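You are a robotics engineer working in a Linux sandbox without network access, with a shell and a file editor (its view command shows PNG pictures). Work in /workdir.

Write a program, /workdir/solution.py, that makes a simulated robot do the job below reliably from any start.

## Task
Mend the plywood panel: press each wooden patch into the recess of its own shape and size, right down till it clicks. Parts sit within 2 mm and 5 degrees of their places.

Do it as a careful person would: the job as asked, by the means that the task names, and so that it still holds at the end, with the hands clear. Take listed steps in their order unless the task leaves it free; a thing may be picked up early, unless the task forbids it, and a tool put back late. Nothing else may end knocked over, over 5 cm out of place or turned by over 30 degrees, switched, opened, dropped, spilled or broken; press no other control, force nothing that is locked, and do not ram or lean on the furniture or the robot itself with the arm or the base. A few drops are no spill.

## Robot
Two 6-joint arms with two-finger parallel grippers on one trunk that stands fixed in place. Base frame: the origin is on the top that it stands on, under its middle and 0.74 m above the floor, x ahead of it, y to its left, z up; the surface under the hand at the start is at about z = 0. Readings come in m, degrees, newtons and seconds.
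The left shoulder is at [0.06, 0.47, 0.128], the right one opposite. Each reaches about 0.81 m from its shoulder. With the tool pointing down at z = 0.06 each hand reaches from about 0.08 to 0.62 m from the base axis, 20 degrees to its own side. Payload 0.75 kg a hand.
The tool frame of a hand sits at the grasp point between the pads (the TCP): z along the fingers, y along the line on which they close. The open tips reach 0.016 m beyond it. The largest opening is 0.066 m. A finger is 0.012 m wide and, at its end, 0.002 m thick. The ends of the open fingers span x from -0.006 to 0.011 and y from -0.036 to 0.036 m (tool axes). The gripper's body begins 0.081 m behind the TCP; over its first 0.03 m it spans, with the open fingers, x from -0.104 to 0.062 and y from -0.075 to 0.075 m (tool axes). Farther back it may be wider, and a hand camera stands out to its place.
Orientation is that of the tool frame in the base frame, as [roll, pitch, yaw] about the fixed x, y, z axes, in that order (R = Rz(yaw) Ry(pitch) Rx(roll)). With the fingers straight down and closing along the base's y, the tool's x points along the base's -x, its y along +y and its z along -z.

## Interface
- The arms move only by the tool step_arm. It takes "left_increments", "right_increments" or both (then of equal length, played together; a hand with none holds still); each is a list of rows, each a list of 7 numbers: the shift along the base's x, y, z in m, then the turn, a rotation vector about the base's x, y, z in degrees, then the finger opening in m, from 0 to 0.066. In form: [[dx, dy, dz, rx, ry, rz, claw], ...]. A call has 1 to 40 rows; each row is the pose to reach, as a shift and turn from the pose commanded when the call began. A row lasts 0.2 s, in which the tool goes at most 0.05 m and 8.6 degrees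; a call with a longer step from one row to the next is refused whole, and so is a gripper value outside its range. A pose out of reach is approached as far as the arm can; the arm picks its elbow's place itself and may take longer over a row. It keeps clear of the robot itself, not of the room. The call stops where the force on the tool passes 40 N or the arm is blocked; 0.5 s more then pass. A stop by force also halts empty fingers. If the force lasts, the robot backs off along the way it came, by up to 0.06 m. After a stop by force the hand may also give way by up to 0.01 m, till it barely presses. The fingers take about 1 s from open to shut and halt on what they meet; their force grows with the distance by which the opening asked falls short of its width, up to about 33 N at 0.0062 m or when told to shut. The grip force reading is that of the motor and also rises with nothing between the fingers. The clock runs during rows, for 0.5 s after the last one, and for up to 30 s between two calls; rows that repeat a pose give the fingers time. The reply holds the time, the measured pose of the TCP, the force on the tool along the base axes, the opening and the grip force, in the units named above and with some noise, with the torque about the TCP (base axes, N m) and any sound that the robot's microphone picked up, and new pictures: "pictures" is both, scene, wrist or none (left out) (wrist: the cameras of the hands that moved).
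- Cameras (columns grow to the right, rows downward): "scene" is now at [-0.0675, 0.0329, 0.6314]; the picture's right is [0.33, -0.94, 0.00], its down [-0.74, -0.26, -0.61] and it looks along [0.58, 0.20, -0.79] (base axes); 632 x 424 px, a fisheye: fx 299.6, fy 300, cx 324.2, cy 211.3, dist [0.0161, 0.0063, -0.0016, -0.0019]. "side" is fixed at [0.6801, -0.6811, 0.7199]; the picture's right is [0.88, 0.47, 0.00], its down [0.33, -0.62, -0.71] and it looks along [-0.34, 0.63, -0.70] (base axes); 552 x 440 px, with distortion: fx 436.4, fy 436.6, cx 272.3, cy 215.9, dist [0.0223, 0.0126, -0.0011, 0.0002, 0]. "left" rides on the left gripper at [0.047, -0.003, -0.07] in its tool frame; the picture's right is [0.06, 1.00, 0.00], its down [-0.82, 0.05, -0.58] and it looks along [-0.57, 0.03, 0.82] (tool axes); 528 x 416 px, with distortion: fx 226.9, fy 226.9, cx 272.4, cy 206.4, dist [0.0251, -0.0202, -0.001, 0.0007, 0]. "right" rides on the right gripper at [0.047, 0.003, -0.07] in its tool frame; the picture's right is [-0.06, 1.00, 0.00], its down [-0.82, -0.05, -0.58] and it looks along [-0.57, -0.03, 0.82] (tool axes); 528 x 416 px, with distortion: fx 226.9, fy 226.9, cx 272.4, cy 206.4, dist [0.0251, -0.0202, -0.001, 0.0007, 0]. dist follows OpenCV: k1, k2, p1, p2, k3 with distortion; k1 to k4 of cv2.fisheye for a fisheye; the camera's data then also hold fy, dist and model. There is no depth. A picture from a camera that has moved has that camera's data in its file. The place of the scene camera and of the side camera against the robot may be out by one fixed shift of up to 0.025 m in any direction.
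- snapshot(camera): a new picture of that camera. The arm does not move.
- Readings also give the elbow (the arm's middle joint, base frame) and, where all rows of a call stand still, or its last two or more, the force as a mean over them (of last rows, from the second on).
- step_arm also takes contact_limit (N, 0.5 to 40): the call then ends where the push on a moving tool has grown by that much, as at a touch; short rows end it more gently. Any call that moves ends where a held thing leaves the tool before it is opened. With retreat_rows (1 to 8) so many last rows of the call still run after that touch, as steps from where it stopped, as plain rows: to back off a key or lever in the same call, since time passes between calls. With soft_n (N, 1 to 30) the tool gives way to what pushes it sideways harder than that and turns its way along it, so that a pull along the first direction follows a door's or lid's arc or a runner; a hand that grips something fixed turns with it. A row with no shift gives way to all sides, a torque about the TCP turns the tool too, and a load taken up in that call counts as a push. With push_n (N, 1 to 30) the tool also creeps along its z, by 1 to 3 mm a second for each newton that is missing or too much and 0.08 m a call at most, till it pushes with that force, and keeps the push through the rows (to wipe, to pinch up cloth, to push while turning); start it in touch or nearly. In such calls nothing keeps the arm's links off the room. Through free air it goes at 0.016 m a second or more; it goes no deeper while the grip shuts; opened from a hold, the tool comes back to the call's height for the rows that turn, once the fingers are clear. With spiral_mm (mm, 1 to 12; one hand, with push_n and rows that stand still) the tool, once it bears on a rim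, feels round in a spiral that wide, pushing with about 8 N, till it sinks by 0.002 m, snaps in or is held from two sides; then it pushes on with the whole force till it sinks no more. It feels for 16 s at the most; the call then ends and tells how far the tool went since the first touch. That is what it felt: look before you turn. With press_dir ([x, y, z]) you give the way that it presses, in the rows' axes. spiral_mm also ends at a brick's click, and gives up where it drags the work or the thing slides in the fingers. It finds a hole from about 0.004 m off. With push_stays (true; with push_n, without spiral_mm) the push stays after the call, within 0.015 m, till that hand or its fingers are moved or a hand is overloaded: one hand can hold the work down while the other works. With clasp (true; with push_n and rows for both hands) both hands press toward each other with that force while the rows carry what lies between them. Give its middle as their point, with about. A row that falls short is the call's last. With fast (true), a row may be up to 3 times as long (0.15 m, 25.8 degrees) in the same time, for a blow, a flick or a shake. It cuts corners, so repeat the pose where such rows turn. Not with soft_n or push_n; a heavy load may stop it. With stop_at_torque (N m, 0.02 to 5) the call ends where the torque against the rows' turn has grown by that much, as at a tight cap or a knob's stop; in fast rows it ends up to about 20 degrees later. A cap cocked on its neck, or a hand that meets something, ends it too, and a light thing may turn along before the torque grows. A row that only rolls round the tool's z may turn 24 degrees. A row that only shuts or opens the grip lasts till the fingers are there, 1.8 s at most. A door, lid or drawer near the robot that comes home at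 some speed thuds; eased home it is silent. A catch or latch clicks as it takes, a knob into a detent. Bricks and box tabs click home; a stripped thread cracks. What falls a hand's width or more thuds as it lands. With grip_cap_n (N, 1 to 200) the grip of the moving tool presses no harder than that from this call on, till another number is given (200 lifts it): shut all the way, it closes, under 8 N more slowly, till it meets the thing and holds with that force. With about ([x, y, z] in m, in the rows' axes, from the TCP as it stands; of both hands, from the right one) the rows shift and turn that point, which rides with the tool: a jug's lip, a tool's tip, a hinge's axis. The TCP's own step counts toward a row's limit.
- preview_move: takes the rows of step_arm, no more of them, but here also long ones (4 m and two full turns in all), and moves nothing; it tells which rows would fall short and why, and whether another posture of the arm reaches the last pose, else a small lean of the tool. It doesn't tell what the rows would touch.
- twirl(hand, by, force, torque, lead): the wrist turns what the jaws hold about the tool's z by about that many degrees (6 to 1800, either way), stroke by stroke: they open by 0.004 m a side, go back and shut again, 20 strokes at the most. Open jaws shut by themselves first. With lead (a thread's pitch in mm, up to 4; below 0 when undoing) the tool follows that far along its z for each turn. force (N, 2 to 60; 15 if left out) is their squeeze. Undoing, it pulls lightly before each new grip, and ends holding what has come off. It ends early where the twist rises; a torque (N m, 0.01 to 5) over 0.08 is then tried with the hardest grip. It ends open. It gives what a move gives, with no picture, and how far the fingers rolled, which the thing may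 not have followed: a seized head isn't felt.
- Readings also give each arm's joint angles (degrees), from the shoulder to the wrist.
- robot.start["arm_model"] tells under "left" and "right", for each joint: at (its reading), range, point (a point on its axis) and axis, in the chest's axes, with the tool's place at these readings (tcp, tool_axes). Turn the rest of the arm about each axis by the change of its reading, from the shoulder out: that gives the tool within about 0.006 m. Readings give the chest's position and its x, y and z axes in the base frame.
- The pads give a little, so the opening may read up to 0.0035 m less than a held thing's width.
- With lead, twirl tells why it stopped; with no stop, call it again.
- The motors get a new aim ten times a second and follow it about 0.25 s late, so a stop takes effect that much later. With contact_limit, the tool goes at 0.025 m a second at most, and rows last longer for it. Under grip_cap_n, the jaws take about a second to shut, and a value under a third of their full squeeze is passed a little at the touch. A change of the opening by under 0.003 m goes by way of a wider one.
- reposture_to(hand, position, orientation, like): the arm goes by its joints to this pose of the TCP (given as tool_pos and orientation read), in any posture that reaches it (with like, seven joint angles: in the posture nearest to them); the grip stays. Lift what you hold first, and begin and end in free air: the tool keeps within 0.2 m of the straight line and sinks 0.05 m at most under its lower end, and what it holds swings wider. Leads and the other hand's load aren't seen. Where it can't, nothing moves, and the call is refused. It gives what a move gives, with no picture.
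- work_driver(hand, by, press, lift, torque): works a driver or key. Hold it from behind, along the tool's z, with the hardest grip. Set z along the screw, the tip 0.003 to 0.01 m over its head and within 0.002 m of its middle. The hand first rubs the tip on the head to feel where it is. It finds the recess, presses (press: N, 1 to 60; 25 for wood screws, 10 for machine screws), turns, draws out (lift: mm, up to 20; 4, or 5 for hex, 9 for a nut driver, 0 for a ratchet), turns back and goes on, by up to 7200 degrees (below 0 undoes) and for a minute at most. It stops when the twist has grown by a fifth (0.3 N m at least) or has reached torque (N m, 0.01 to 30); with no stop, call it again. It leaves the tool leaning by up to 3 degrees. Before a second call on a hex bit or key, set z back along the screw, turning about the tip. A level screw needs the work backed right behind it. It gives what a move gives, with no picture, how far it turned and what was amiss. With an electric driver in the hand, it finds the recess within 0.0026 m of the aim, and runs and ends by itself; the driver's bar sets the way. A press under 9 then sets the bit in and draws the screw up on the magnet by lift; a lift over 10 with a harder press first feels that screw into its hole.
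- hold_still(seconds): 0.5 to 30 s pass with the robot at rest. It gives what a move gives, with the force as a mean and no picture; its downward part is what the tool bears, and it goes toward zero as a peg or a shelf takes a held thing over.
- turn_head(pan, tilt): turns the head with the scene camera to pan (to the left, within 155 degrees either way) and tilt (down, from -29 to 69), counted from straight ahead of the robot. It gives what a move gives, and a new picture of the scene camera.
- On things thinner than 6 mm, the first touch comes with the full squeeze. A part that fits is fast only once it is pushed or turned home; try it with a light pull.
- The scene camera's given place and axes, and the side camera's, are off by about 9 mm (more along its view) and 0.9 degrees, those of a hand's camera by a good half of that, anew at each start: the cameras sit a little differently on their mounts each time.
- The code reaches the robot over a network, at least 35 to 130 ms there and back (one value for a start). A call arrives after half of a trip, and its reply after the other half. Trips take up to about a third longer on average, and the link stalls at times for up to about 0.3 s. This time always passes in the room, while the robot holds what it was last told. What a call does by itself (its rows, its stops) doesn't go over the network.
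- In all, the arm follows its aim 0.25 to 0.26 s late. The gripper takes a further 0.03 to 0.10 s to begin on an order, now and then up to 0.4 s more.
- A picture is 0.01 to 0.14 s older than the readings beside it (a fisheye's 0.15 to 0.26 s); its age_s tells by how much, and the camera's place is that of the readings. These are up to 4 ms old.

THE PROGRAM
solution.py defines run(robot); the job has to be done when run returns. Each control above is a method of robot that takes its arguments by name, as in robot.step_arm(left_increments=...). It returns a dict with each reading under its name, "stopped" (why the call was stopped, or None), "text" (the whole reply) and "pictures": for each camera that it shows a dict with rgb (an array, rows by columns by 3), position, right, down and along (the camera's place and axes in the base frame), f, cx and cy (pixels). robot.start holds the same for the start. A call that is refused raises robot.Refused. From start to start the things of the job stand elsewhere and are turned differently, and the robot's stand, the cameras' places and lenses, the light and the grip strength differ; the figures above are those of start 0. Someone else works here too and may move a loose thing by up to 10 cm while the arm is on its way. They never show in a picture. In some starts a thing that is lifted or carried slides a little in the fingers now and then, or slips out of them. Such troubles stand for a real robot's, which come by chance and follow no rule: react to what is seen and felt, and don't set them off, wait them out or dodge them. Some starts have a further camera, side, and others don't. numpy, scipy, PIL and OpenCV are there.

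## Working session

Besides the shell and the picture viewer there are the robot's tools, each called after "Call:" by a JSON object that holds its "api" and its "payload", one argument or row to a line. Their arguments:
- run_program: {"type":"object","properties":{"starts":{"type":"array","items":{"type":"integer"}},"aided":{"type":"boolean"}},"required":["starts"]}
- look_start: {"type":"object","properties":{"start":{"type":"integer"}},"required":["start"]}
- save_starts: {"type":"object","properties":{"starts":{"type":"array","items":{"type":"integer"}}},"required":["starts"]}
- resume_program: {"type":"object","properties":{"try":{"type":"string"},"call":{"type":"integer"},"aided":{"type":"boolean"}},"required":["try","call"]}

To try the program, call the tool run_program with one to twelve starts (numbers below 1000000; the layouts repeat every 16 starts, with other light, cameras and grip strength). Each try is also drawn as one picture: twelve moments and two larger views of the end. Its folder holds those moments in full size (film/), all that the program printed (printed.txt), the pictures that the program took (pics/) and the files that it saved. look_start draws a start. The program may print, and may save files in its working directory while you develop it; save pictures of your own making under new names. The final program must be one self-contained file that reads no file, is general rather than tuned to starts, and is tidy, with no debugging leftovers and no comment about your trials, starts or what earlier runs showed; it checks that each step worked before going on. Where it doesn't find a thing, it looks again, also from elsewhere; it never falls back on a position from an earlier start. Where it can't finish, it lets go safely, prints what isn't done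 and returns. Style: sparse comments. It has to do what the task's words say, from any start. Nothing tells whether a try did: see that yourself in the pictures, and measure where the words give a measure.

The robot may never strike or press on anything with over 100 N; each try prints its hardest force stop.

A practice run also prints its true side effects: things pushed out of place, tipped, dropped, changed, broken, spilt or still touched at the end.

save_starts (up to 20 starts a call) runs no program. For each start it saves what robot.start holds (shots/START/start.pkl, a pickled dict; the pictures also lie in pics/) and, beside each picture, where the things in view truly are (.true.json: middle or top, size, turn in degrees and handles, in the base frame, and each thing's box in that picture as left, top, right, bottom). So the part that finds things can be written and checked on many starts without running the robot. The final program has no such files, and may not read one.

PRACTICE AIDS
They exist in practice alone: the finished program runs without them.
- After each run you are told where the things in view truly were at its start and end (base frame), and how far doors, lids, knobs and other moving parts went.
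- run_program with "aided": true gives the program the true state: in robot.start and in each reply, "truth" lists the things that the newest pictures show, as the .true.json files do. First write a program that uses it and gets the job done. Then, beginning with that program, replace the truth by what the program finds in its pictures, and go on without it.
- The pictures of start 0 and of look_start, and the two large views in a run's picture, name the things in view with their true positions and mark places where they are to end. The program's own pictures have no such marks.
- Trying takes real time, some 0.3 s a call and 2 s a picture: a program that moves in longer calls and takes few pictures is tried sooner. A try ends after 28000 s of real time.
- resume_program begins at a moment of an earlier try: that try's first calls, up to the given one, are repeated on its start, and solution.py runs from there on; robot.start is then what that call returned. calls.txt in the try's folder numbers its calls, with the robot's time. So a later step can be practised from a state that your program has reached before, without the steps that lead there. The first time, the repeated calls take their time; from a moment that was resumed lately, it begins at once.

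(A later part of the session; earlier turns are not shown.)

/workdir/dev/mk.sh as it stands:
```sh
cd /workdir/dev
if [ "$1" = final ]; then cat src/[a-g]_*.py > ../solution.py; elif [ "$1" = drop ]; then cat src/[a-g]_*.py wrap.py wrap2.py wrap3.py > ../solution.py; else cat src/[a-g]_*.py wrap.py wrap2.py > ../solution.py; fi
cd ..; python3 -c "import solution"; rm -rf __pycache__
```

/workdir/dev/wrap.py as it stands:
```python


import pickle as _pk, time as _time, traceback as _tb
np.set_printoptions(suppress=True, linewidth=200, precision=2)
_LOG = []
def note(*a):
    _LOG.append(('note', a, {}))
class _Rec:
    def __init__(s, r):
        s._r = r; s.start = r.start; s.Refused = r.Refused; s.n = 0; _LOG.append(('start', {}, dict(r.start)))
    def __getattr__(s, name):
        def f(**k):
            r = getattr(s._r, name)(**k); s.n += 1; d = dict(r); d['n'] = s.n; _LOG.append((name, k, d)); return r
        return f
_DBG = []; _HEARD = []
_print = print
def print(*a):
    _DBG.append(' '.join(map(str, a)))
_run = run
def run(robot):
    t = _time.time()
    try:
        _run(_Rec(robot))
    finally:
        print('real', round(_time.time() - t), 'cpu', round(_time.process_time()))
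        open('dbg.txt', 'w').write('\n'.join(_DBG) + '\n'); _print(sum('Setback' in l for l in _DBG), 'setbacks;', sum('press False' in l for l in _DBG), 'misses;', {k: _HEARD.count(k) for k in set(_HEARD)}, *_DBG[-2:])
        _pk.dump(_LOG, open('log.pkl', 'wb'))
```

View /workdir/runs/033_start161/film.png

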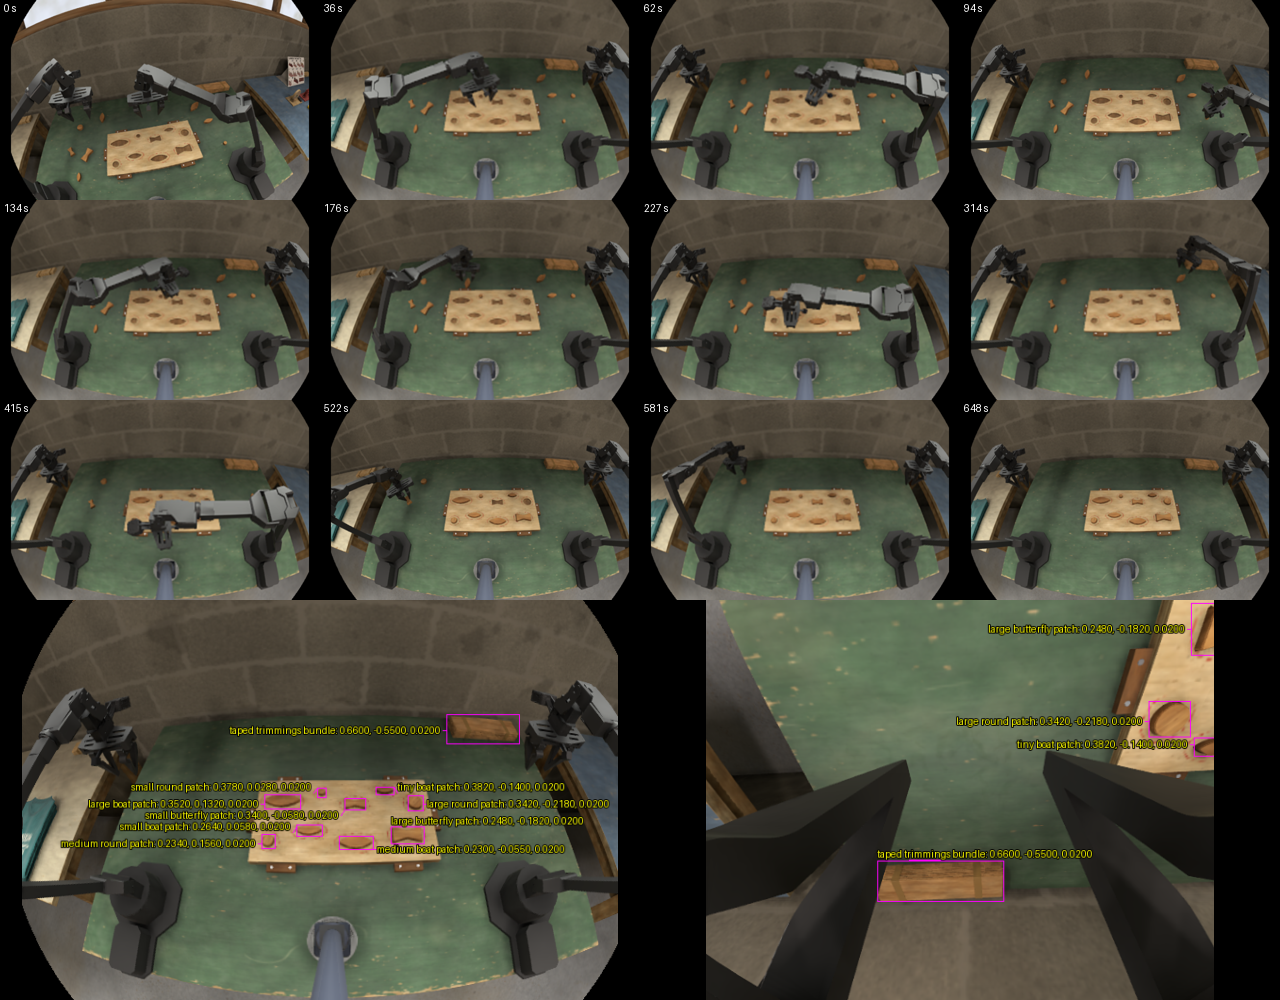

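Call:
{"api": "run_program", "payload": {
  "starts": [1003,2020,3037,4054,5071,6088,7105,8122,9139,10156,11173,12190]
}}

```text
start 1003: the program ran to its end; ended at 767 s after 480 calls; force stops 0; side effects: none; picture: runs/034_start1003/film.png
truly, at the start (base frame, m): large boat patch middle [0.568, -0.25, 0.008], turned 135.0 degrees; small round patch middle [0.151, -0.265, 0.008], turned -82.0 degrees; small butterfly patch middle [0.26, 0.438, 0.008], turned 102.0 degrees; tiny boat patch middle [0.253, 0.312, 0.008], turned 136.0 degrees; large round patch middle [0.441, 0.384, 0.008], turned 177.0 degrees; medium round patch middle [0.358, -0.502, 0.008], turned -107.0 degrees; small boat patch middle [0.319, -0.384, 0.008], turned 94.0 degrees; medium boat patch middle [0.528, 0.26, 0.008], turned -2.0 degrees; large butterfly patch middle [0.358, 0.306, 0.008], turned 116.0 degrees; plywood panel middle [0.3, -0.03, 0.009], turned -90.0 degrees
truly, at the end (base frame, m): large boat patch middle [0.352, 0.132, 0.02], turned -90.0 degrees; small round patch middle [0.378, 0.028, 0.02], turned -21.0 degrees; small butterfly patch middle [0.34, -0.058, 0.02], turned 90.0 degrees; tiny boat patch middle [0.382, -0.14, 0.02], turned 90.0 degrees; large round patch middle [0.342, -0.218, 0.02], turned 71.0 degrees; medium round patch middle [0.234, 0.156, 0.02], turned 27.0 degrees; small boat patch middle [0.264, 0.058, 0.02], turned 90.0 degrees; medium boat patch middle [0.23, -0.055, 0.02], turned -90.0 degrees; large butterfly patch middle [0.248, -0.182, 0.02], turned 90.0 degrees; taped trimmings bundle middle [0.66, -0.55, 0.02], turned -89.0 degrees
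Setback with the medium round patch: the fingers are not round it
Setback with the medium round patch: it is not where it was seen
Setback with the large boat patch: stopped in row 4 (left hand): the held thing left the tool; the commanded pose is now the measured one
Setback with the medium boat patch: stopped in row 19 (left hand): the held thing left the tool; the commanded pose is now the measured one
All patches have clicked into their recesses.

start 2020: the program ran to its end; ended at 622 s after 394 calls; force stops 0; side effects: none; picture: runs/034_start2020/film.png
truly, at the start (base frame, m): large boat patch middle [0.484, -0.417, 0.008], turned -16.0 degrees; small round patch middle [0.19, -0.394, 0.008], turned 59.0 degrees; small butterfly patch middle [0.183, 0.337, 0.008], turned 21.0 degrees; tiny boat patch middle [0.074, 0.143, 0.008], turned -80.0 degrees; large round patch middle [0.399, 0.319, 0.008], turned -155.0 degrees; medium round patch middle [0.281, -0.486, 0.008], turned -114.0 degrees; small boat patch middle [0.314, -0.386, 0.008], turned 161.0 degrees; medium boat patch middle [0.476, 0.178, 0.008], turned -118.0 degrees; large butterfly patch middle [0.356, 0.225, 0.008], turned -6.0 degrees; plywood panel middle [0.3, -0.08, 0.009], turned -90.0 degrees
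truly, at the end (base frame, m): large boat patch middle [0.352, 0.081, 0.02], turned 90.0 degrees; small round patch middle [0.377, -0.023, 0.02], turned 94.0 degrees; small butterfly patch middle [0.339, -0.109, 0.02], turned -90.0 degrees; tiny boat patch middle [0.381, -0.191, 0.02], turned -91.0 degrees; large round patch middle [0.341, -0.269, 0.02], turned 102.0 degrees; medium round patch middle [0.234, 0.106, 0.02], turned -9.0 degrees; small boat patch middle [0.264, 0.008, 0.02], turned -90.0 degrees; medium boat patch middle [0.229, -0.105, 0.02], turned -90.0 degrees; large butterfly patch middle [0.247, -0.232, 0.02], turned -90.0 degrees; taped trimmings bundle middle [0.66, -0.6, 0.02], turned -89.0 degrees; plywood panel middle [0.299, -0.081, 0.009], turned -90.0 degrees
All patches have clicked into their recesses.

start 3037: the program ran to its end; ended at 628 s after 378 calls; force stops 0; side effects: none; picture: runs/034_start3037/film.png
truly, at the start (base frame, m): large boat patch middle [0.465, -0.43, 0.008], turned -62.0 degrees; small round patch middle [0.189, -0.519, 0.008], turned 41.0 degrees; small butterfly patch middle [0.312, 0.248, 0.008], turned -66.0 degrees; tiny boat patch middle [0.167, 0.151, 0.008], turned -117.0 degrees; large round patch middle [0.397, 0.319, 0.008], turned -13.0 degrees; medium round patch middle [0.286, -0.413, 0.008], turned -115.0 degrees; small boat patch middle [0.387, -0.447, 0.008], turned 108.0 degrees; medium boat patch middle [0.526, 0.241, 0.008], turned 100.0 degrees; large butterfly patch middle [0.394, 0.214, 0.008], turned -11.0 degrees; plywood panel middle [0.35, -0.13, 0.009], turned -90.0 degrees
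truly, at the end (base frame, m): large boat patch middle [0.402, 0.033, 0.02], turned 90.0 degrees; small round patch middle [0.428, -0.071, 0.02], turned -175.0 degrees; small butterfly patch middle [0.39, -0.157, 0.02], turned -89.0 degrees; tiny boat patch middle [0.432, -0.239, 0.02], turned -91.0 degrees; large round patch middle [0.392, -0.317, 0.02], turned -128.0 degrees; medium round patch middle [0.284, 0.057, 0.02], turned -64.0 degrees; small boat patch middle [0.314, -0.041, 0.02], turned -91.0 degrees; medium boat patch middle [0.28, -0.154, 0.02], turned 90.0 degrees; large butterfly patch middle [0.298, -0.281, 0.02], turned -90.0 degrees; plywood panel middle [0.35, -0.129, 0.009], turned -90.0 degrees
All patches have clicked into their recesses.

start 4054: the program ran to its end; ended at 666 s after 395 calls; force stops 0; side effects: none; picture: runs/034_start4054/film.png
truly, at the start (base frame, m): large boat patch middle [0.629, -0.389, 0.008], turned -21.0 degrees; small round patch middle [0.185, -0.447, 0.008], turned 127.0 degrees; small butterfly patch middle [0.256, 0.414, 0.008], turned -156.0 degrees; tiny boat patch middle [0.192, 0.176, 0.008], turned 99.0 degrees; large round patch middle [0.507, 0.247, 0.008], turned -146.0 degrees; medium round patch middle [0.496, -0.569, 0.008], turned 39.0 degrees; small boat patch middle [0.526, -0.413, 0.008], turned 22.0 degrees; medium boat patch middle [0.62, 0.12, 0.008], turned -140.0 degrees; large butterfly patch middle [0.366, 0.277, 0.008], turned -87.0 degrees; plywood panel middle [0.35, -0.13, 0.009], turned -90.0 degrees
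truly, at the end (base frame, m): large boat patch middle [0.402, 0.032, 0.02], turned 90.0 degrees; small round patch middle [0.428, -0.072, 0.02], turned -124.0 degrees; small butterfly patch middle [0.39, -0.158, 0.02], turned 90.0 degrees; tiny boat patch middle [0.432, -0.24, 0.02], turned 90.0 degrees; large round patch middle [0.392, -0.318, 0.02], turned 93.0 degrees; medium round patch middle [0.284, 0.056, 0.02], turned -146.0 degrees; small boat patch middle [0.314, -0.042, 0.02], turned 89.0 degrees; medium boat patch middle [0.28, -0.155, 0.02], turned 90.0 degrees; large butterfly patch middle [0.298, -0.282, 0.02], turned -90.0 degrees; plywood panel middle [0.35, -0.13, 0.009], turned -90.0 degrees
Setback with the large boat patch: the fingers are not round it
All patches have clicked into their recesses.

start 5071: the program ran to its end; ended at 724 s after 442 calls; force stops 0; side effects: none; picture: runs/034_start5071/film.png
truly, at the start (base frame, m): large boat patch middle [0.454, -0.414, 0.008], turned -102.0 degrees; small round patch middle [0.288, -0.365, 0.008], turned -50.0 degrees; small butterfly patch middle [0.164, 0.353, 0.008], turned -58.0 degrees; tiny boat patch middle [0.146, 0.146, 0.008], turned 149.0 degrees; large round patch middle [0.452, 0.228, 0.008], turned -97.0 degrees; medium round patch middle [0.424, -0.529, 0.008], turned -82.0 degrees; small boat patch middle [0.371, -0.393, 0.008], turned 32.0 degrees; medium boat patch middle [0.595, 0.23, 0.008], turned -113.0 degrees; large butterfly patch middle [0.375, 0.258, 0.008], turned 68.0 degrees; plywood panel middle [0.35, -0.08, 0.009], turned -90.0 degrees
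truly, at the end (base frame, m): large boat patch middle [0.402, 0.082, 0.02], turned -90.0 degrees; small round patch middle [0.428, -0.022, 0.02], turned -36.0 degrees; small butterfly patch middle [0.39, -0.108, 0.02], turned -90.0 degrees; tiny boat patch middle [0.432, -0.19, 0.02], turned 90.0 degrees; large round patch middle [0.392, -0.268, 0.02], turned 179.0 degrees; medium round patch middle [0.284, 0.107, 0.02], turned 26.0 degrees; small boat patch middle [0.314, 0.008, 0.02], turned 90.0 degrees; medium boat patch middle [0.28, -0.104, 0.02], turned -90.0 degrees; large butterfly patch middle [0.298, -0.232, 0.02], turned 90.0 degrees
Setback with the large round patch: the fingers are not round it
All patches have clicked into their recesses.

start 6088: the program ran to its end; ended at 643 s after 400 calls; force stops 0; side effects: none; picture: runs/034_start6088/film.png
truly, at the start (base frame, m): large boat patch middle [0.371, -0.398, 0.008], turned 7.0 degrees; small round patch middle [0.228, -0.353, 0.008], turned -89.0 degrees; small butterfly patch middle [0.204, 0.407, 0.008], turned -49.0 degrees; tiny boat patch middle [0.129, 0.293, 0.008], turned -91.0 degrees; large round patch middle [0.331, 0.314, 0.008], turned 174.0 degrees; medium round patch middle [0.486, -0.527, 0.008], turned -101.0 degrees; small boat patch middle [0.141, -0.357, 0.008], turned -112.0 degrees; medium boat patch middle [0.471, 0.343, 0.008], turned 155.0 degrees; large butterfly patch middle [0.238, 0.289, 0.008], turned 134.0 degrees; plywood panel middle [0.3, -0.03, 0.009], turned -90.0 degrees
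truly, at the end (base frame, m): large boat patch middle [0.352, 0.133, 0.02], turned 90.0 degrees; small round patch middle [0.378, 0.029, 0.02], turned -13.0 degrees; small butterfly patch middle [0.34, -0.057, 0.02], turned 90.0 degrees; tiny boat patch middle [0.382, -0.139, 0.02], turned -89.0 degrees; large round patch middle [0.342, -0.217, 0.02], turned 86.0 degrees; medium round patch middle [0.234, 0.157, 0.02], turned 12.0 degrees; small boat patch middle [0.264, 0.059, 0.02], turned 90.0 degrees; medium boat patch middle [0.23, -0.054, 0.02], turned 90.0 degrees; large butterfly patch middle [0.248, -0.181, 0.02], turned 90.0 degrees; taped trimmings bundle middle [0.66, -0.55, 0.02], turned -89.0 degrees
Setback with the large boat patch: the fingers are not round it
All patches have clicked into their recesses.

start 7105: the program ran to its end; ended at 660 s after 391 calls; force stops 0; side effects: none; picture: runs/034_start7105/film.png
truly, at the start (base frame, m): large boat patch middle [0.524, -0.346, 0.008], turned -51.0 degrees; small round patch middle [0.221, -0.409, 0.008], turned -159.0 degrees; small butterfly patch middle [0.337, 0.427, 0.008], turned 37.0 degrees; tiny boat patch middle [0.185, 0.358, 0.008], turned 178.0 degrees; large round patch middle [0.508, 0.395, 0.008], turned 80.0 degrees; medium round patch middle [0.386, -0.532, 0.008], turned 56.0 degrees; small boat patch middle [0.389, -0.382, 0.008], turned 97.0 degrees; medium boat patch middle [0.562, 0.246, 0.008], turned -178.0 degrees; large butterfly patch middle [0.309, 0.32, 0.008], turned -30.0 degrees; plywood panel middle [0.3, -0.03, 0.009], turned -90.0 degrees
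truly, at the end (base frame, m): large boat patch middle [0.352, 0.132, 0.02], turned 90.0 degrees; small round patch middle [0.378, 0.028, 0.02], turned -81.0 degrees; small butterfly patch middle [0.34, -0.058, 0.02], turned -90.0 degrees; tiny boat patch middle [0.382, -0.14, 0.02], turned 91.0 degrees; large round patch middle [0.342, -0.218, 0.02], turned -37.0 degrees; medium round patch middle [0.234, 0.156, 0.02], turned 174.0 degrees; small boat patch middle [0.264, 0.058, 0.02], turned 90.0 degrees; medium boat patch middle [0.23, -0.055, 0.02], turned 90.0 degrees; large butterfly patch middle [0.248, -0.182, 0.02], turned -90.0 degrees; taped trimmings bundle middle [0.66, -0.55, 0.02], turned -89.0 degrees
All patches have clicked into their recesses.

start 8122: the program ran to its end; ended at 601 s after 372 calls; force stops 0; side effects: none; picture: runs/034_start8122/film.png
truly, at the start (base frame, m): large boat patch middle [0.567, -0.339, 0.008], turned 90.0 degrees; small round patch middle [0.177, -0.503, 0.008], turned 164.0 degrees; small butterfly patch middle [0.236, 0.362, 0.008], turned 164.0 degrees; tiny boat patch middle [0.096, 0.191, 0.008], turned -30.0 degrees; large round patch middle [0.392, 0.366, 0.008], turned -38.0 degrees; medium round patch middle [0.279, -0.48, 0.008], turned -156.0 degrees; small boat patch middle [0.346, -0.405, 0.008], turned -94.0 degrees; medium boat patch middle [0.594, 0.251, 0.008], turned 147.0 degrees; large butterfly patch middle [0.386, 0.245, 0.008], turned -143.0 degrees; plywood panel middle [0.3, -0.08, 0.009], turned -90.0 degrees
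truly, at the end (base frame, m): large boat patch middle [0.353, 0.081, 0.02], turned 90.0 degrees; small round patch middle [0.378, -0.023, 0.02], turned 155.0 degrees; small butterfly patch middle [0.34, -0.109, 0.02], turned 89.0 degrees; tiny boat patch middle [0.382, -0.191, 0.02], turned -90.0 degrees; large round patch middle [0.341, -0.269, 0.02], turned -131.0 degrees; medium round patch middle [0.235, 0.105, 0.02], turned -48.0 degrees; small boat patch middle [0.264, 0.007, 0.02], turned -90.0 degrees; medium boat patch middle [0.23, -0.106, 0.02], turned 89.0 degrees; large butterfly patch middle [0.247, -0.233, 0.02], turned 90.0 degrees; taped trimmings bundle middle [0.66, -0.6, 0.02], turned -89.0 degrees
All patches have clicked into their recesses.

start 9139: the program ran to its end; ended at 692 s after 431 calls; force stops 0; side effects: none; picture: runs/034_start9139/film.png
truly, at the start (base frame, m): large boat patch middle [0.425, -0.566, 0.008], turned -175.0 degrees; small round patch middle [0.156, -0.38, 0.008], turned 176.0 degrees; small butterfly patch middle [0.198, 0.394, 0.008], turned -29.0 degrees; tiny boat patch middle [0.232, 0.239, 0.008], turned -25.0 degrees; large round patch middle [0.409, 0.283, 0.008], turned -20.0 degrees; medium round patch middle [0.332, -0.591, 0.008], turned 14.0 degrees; small boat patch middle [0.353, -0.42, 0.008], turned 140.0 degrees; medium boat patch middle [0.578, 0.186, 0.008], turned -106.0 degrees; large butterfly patch middle [0.413, 0.2, 0.008], turned -151.0 degrees; plywood panel middle [0.35, -0.13, 0.009], turned -90.0 degrees
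truly, at the end (base frame, m): large boat patch middle [0.401, 0.033, 0.02], turned -90.0 degrees; small round patch middle [0.427, -0.071, 0.02], turned -106.0 degrees; small butterfly patch middle [0.39, -0.157, 0.02], turned -90.0 degrees; tiny boat patch middle [0.432, -0.239, 0.02], turned -91.0 degrees; large round patch middle [0.392, -0.317, 0.02], turned -115.0 degrees; medium round patch middle [0.283, 0.056, 0.02], turned 89.0 degrees; small boat patch middle [0.313, -0.042, 0.02], turned -89.0 degrees; medium boat patch middle [0.28, -0.155, 0.02], turned -90.0 degrees; large butterfly patch middle [0.298, -0.282, 0.02], turned 90.0 degrees; plywood panel middle [0.35, -0.13, 0.009], turned -90.0 degrees
Setback with the large butterfly patch: the fingers are not round it
Setback with the large boat patch: it did not click
All patches have clicked into their recesses.

start 10156: the program ran to its end; ended at 662 s after 422 calls; force stops 0; side effects: none; picture: runs/034_start10156/film.png
truly, at the start (base frame, m): large boat patch middle [0.447, -0.328, 0.008], turned -172.0 degrees; small round patch middle [0.108, -0.344, 0.008], turned 176.0 degrees; small butterfly patch middle [0.337, 0.425, 0.008], turned 36.0 degrees; tiny boat patch middle [0.151, 0.142, 0.008], turned -67.0 degrees; large round patch middle [0.355, 0.319, 0.008], turned -40.0 degrees; medium round patch middle [0.443, -0.446, 0.008], turned 56.0 degrees; small boat patch middle [0.3, -0.338, 0.008], turned 159.0 degrees; medium boat patch middle [0.478, 0.271, 0.008], turned 136.0 degrees; large butterfly patch middle [0.552, 0.144, 0.008], turned 179.0 degrees; plywood panel middle [0.35, -0.03, 0.009], turned -90.0 degrees
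truly, at the end (base frame, m): large boat patch middle [0.402, 0.132, 0.02], turned -90.0 degrees; small round patch middle [0.428, 0.028, 0.02], turned 7.0 degrees; small butterfly patch middle [0.39, -0.058, 0.02], turned -90.0 degrees; tiny boat patch middle [0.432, -0.14, 0.02], turned -89.0 degrees; large round patch middle [0.392, -0.218, 0.02], turned -139.0 degrees; medium round patch middle [0.284, 0.156, 0.02], turned 142.0 degrees; small boat patch middle [0.314, 0.058, 0.02], turned -90.0 degrees; medium boat patch middle [0.28, -0.055, 0.02], turned 90.0 degrees; large butterfly patch middle [0.298, -0.182, 0.02], turned -90.0 degrees
Setback with the large butterfly patch: stopped in row 14 (left hand): the held thing left the tool; the commanded pose is now the measured one
All patches have clicked into their recesses.

start 11173: the program ran to its end; ended at 617 s after 373 calls; force stops 0; side effects: none; picture: runs/034_start11173/film.png
truly, at the start (base frame, m): large boat patch middle [0.506, -0.411, 0.008], turned 10.0 degrees; small round patch middle [0.227, -0.395, 0.008], turned 80.0 degrees; small butterfly patch middle [0.217, 0.266, 0.008], turned -154.0 degrees; tiny boat patch middle [0.206, 0.144, 0.008], turned -96.0 degrees; large round patch middle [0.413, 0.306, 0.008], turned 66.0 degrees; medium round patch middle [0.295, -0.525, 0.008], turned 20.0 degrees; small boat patch middle [0.285, -0.418, 0.008], turned -90.0 degrees; medium boat patch middle [0.513, 0.285, 0.008], turned 44.0 degrees; large butterfly patch middle [0.394, 0.207, 0.008], turned -93.0 degrees; plywood panel middle [0.35, -0.13, 0.009], turned -90.0 degrees
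truly, at the end (base frame, m): large boat patch middle [0.402, 0.032, 0.02], turned 90.0 degrees; small round patch middle [0.428, -0.072, 0.02], turned 106.0 degrees; small butterfly patch middle [0.39, -0.158, 0.02], turned 90.0 degrees; tiny boat patch middle [0.432, -0.24, 0.02], turned -91.0 degrees; large round patch middle [0.391, -0.318, 0.02], turned -39.0 degrees; medium round patch middle [0.284, 0.056, 0.02], turned 80.0 degrees; small boat patch middle [0.314, -0.042, 0.02], turned -90.0 degrees; medium boat patch middle [0.28, -0.155, 0.02], turned -90.0 degrees; large butterfly patch middle [0.297, -0.282, 0.02], turned -90.0 degrees; plywood panel middle [0.35, -0.13, 0.009], turned -90.0 degrees
Setback with the large round patch: the fingers are not round it
All patches have clicked into their recesses.

start 12190: the program ran to its end; ended at 620 s after 390 calls; force stops 0; side effects: none; picture: runs/034_start12190/film.png
truly, at the start (base frame, m): large boat patch middle [0.418, -0.305, 0.008], turned 89.0 degrees; small round patch middle [0.092, -0.193, 0.008], turned -179.0 degrees; small butterfly patch middle [0.364, 0.514, 0.008], turned 119.0 degrees; tiny boat patch middle [0.186, 0.434, 0.008], turned -157.0 degrees; large round patch middle [0.327, 0.383, 0.008], turned 154.0 degrees; medium round patch middle [0.093, -0.244, 0.008], turned 48.0 degrees; small boat patch middle [0.219, -0.255, 0.008], turned 147.0 degrees; medium boat patch middle [0.44, 0.401, 0.008], turned -156.0 degrees; large butterfly patch middle [0.415, 0.328, 0.008], turned 7.0 degrees; plywood panel middle [0.3, 0.02, 0.009], turned -90.0 degrees
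truly, at the end (base frame, m): large boat patch middle [0.352, 0.182, 0.02], turned 90.0 degrees; small round patch middle [0.378, 0.078, 0.02], turned -132.0 degrees; small butterfly patch middle [0.34, -0.008, 0.02], turned 90.0 degrees; tiny boat patch middle [0.382, -0.09, 0.02], turned -89.0 degrees; large round patch middle [0.342, -0.168, 0.02], turned 73.0 degrees; medium round patch middle [0.234, 0.206, 0.02], turned 76.0 degrees; small boat patch middle [0.264, 0.108, 0.02], turned -91.0 degrees; medium boat patch middle [0.23, -0.005, 0.02], turned 90.0 degrees; large butterfly patch middle [0.248, -0.132, 0.02], turned -90.0 degrees; taped trimmings bundle middle [0.66, -0.5, 0.02], turned -89.0 degrees
All patches have clicked into their recesses.
```

```bash
cd /workdir/dev; sh mk.sh
```

```text
(no output)
```

Call:
{"api": "run_program", "payload": {
  "starts": [9139],
  "aided": true
}}

```text
start 9139: the program ran to its end; ended at 622 s after 393 calls; force stops 0; side effects: none; picture: runs/035_start9139/film.png
truly, at the start (base frame, m): large boat patch middle [0.425, -0.566, 0.008], turned -175.0 degrees; small round patch middle [0.156, -0.38, 0.008], turned 176.0 degrees; small butterfly patch middle [0.198, 0.394, 0.008], turned -29.0 degrees; tiny boat patch middle [0.232, 0.239, 0.008], turned -25.0 degrees; large round patch middle [0.409, 0.283, 0.008], turned -20.0 degrees; medium round patch middle [0.332, -0.591, 0.008], turned 14.0 degrees; small boat patch middle [0.353, -0.42, 0.008], turned 140.0 degrees; medium boat patch middle [0.578, 0.186, 0.008], turned -106.0 degrees; large butterfly patch middle [0.413, 0.2, 0.008], turned -151.0 degrees; plywood panel middle [0.35, -0.13, 0.009], turned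 -90.0 degrees
truly, at the end (base frame, m): large boat patch middle [0.402, 0.032, 0.02], turned -90.0 degrees; small round patch middle [0.428, -0.072, 0.02], turned -106.0 degrees; small butterfly patch middle [0.39, -0.158, 0.02], turned -90.0 degrees; tiny boat patch middle [0.432, -0.24, 0.02], turned -91.0 degrees; large round patch middle [0.392, -0.318, 0.02], turned -127.0 degrees; medium round patch middle [0.284, 0.056, 0.02], turned 86.0 degrees; small boat patch middle [0.314, -0.042, 0.02], turned -90.0 degrees; medium boat patch middle [0.28, -0.155, 0.02], turned -90.0 degrees; large butterfly patch middle [0.298, -0.282, 0.02], turned 90.0 degrees; plywood panel middle [0.35, -0.13, 0.009], turned -90.0 degrees
1 setbacks; 1 misses; {'snap': 9} All patches have clicked into their recesses. real 681 cpu 32
```

```bash
cd /workdir/dev; cp final_v9.py ../solution.py; python3 story.py 035 | cut -c1-220; python3 story.py 035_start9139 "large boat" | cut -c1-150 | head -40
```

```text
start9139 large butterfly |55 rest |76 miss CLICK
start9139 large boat |215 rest |235 !the fingers are not ro |252 CLICK
|215
 [215] grasp right patch [ 445.6 -582.2 7.6 -0. -0. 4.2] r 0.381 lean 0 open 54 [-14. 16. 110. -1. 55. -18.] 0.3s
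 [217] seen large boat 0.83
 [217] inspect True T[0.425, -0.566, 0.008] yaw -175.0 tilt 0
 [217] grasp right patch [ 447.2 -582.5 7.7 -0.1 -0. 4.7] r 0.383 lean 0 open 54 [-14. 16. 110. -1. 55. -18.] 0.3s
 [220] settle None 1 [-0.72 -0.28 0.06 0.18 -0.21 0.23]
 [222] shut 0.0369 seen 0.74 [-1.6 0. 0.9 -0.3 0.2 -0.3] z 7.5
 [224] grip [-1.6 -0. 1.1 -0.5 0.2 -0.2] [0.67, 0.71, 0.79] 0.0369 T[0.423, -0.567, 0.05] yaw -175.0 tilt 0
 [226] rest [160. -40. 7.5 0. 0. 79.8] 0.0s
 [229] grip [-1.4 0. 1.2 -0.8 0.2 -0.1] [0.72, 0.71, 0.81] 0.0369 T[0.139, -0.024, 0.051] yaw -100.0 tilt 0
|235
 [237] grasp left patch [160. -40. 7.5 0. 0. 79.8] r 0.501 lean 0 open 54 [ 81. 35. 77. 3. 67. -17.] 0.3s
 [239] seen large boat 0.84
 [239] inspect True T[0.139, -0.024, 0.008] yaw -100.0 tilt 0
 [240] grasp left patch [160.4 -40.6 7.5 0. 0.1 80.1] r 0.501 lean 0 open 54 [ 81. 36. 76. 3. 67. -17.] 0.3s
 [247] settle None 5 [-0.95 0.14 0.24 -0.09 -0.09 -0.13]
Setback with the large boat patch: the fingers are not round it
|252
 [256] grasp left patch [160.4 -40.6 7.5 0. 0.1 80.1] r 0.501 lean 0 open 54 [ 81. 36. 76. 3. 67. -17.] 0.5s
 [258] seen large boat 0.67
 [258] inspect True T[0.165, 0.027, 0.008] yaw -117.0 tilt 0
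 [259] grasp left patch [186.6 10.2 7.3 0. -0. 63.2] r 0.456 lean 0 open 54 [ 77. 28. 91. 3. 60. -38.] 0.3s
 [261] seen large boat 0.85
 [261] inspect True T[0.165, 0.027, 0.008] yaw -117.0 tilt 0
 [262] grasp left patch [186.8 10.9 7.2 0. 0. 63.3] r 0.455 lean 0 open 54 [ 77. 27. 91. 3. 60. -38.] 0.3s
 [267] settle None 4 [-0.11 -0.66 -0.35 -0.46 0.24 -0. ]
 [269] shut 0.0367 seen 0.73 [ -3.4 0.3 -1.2 0.4 -0.2 -179.6] z 6.6
 [271] grip [-3.4 -0. -1. 0.1 -0.2 0.3] [0.72, 0.75, 0.78] 0.0367 T[0.164, 0.027, 0.05] yaw -117.0 tilt 0
 [273] grip [-3. -0.3 -1.1 0. -0.2 0.7] [0.64, 0.64, 0.71] 0.0367 T[0.346, 0.022, 0.049] yaw -90.0 tilt 1
 [275] settle None 1 [ 0.25 -0.72 -0.37 -0.02 0.1 -0. ]
 [277] press True CLICK 2 [-0.24 -1.05 -1.39 -0.44 -0.04 -0.09] [5.4, -8.2, 13.3]
```

```bash
cd /workdir; cmp solution.py runs/034_start1003/solution.py && echo same; grep -nE "truth|pickle|open\(|dbg|debug" solution.py; wc -l solution.py
```

```text
same
1462 solution.py
```

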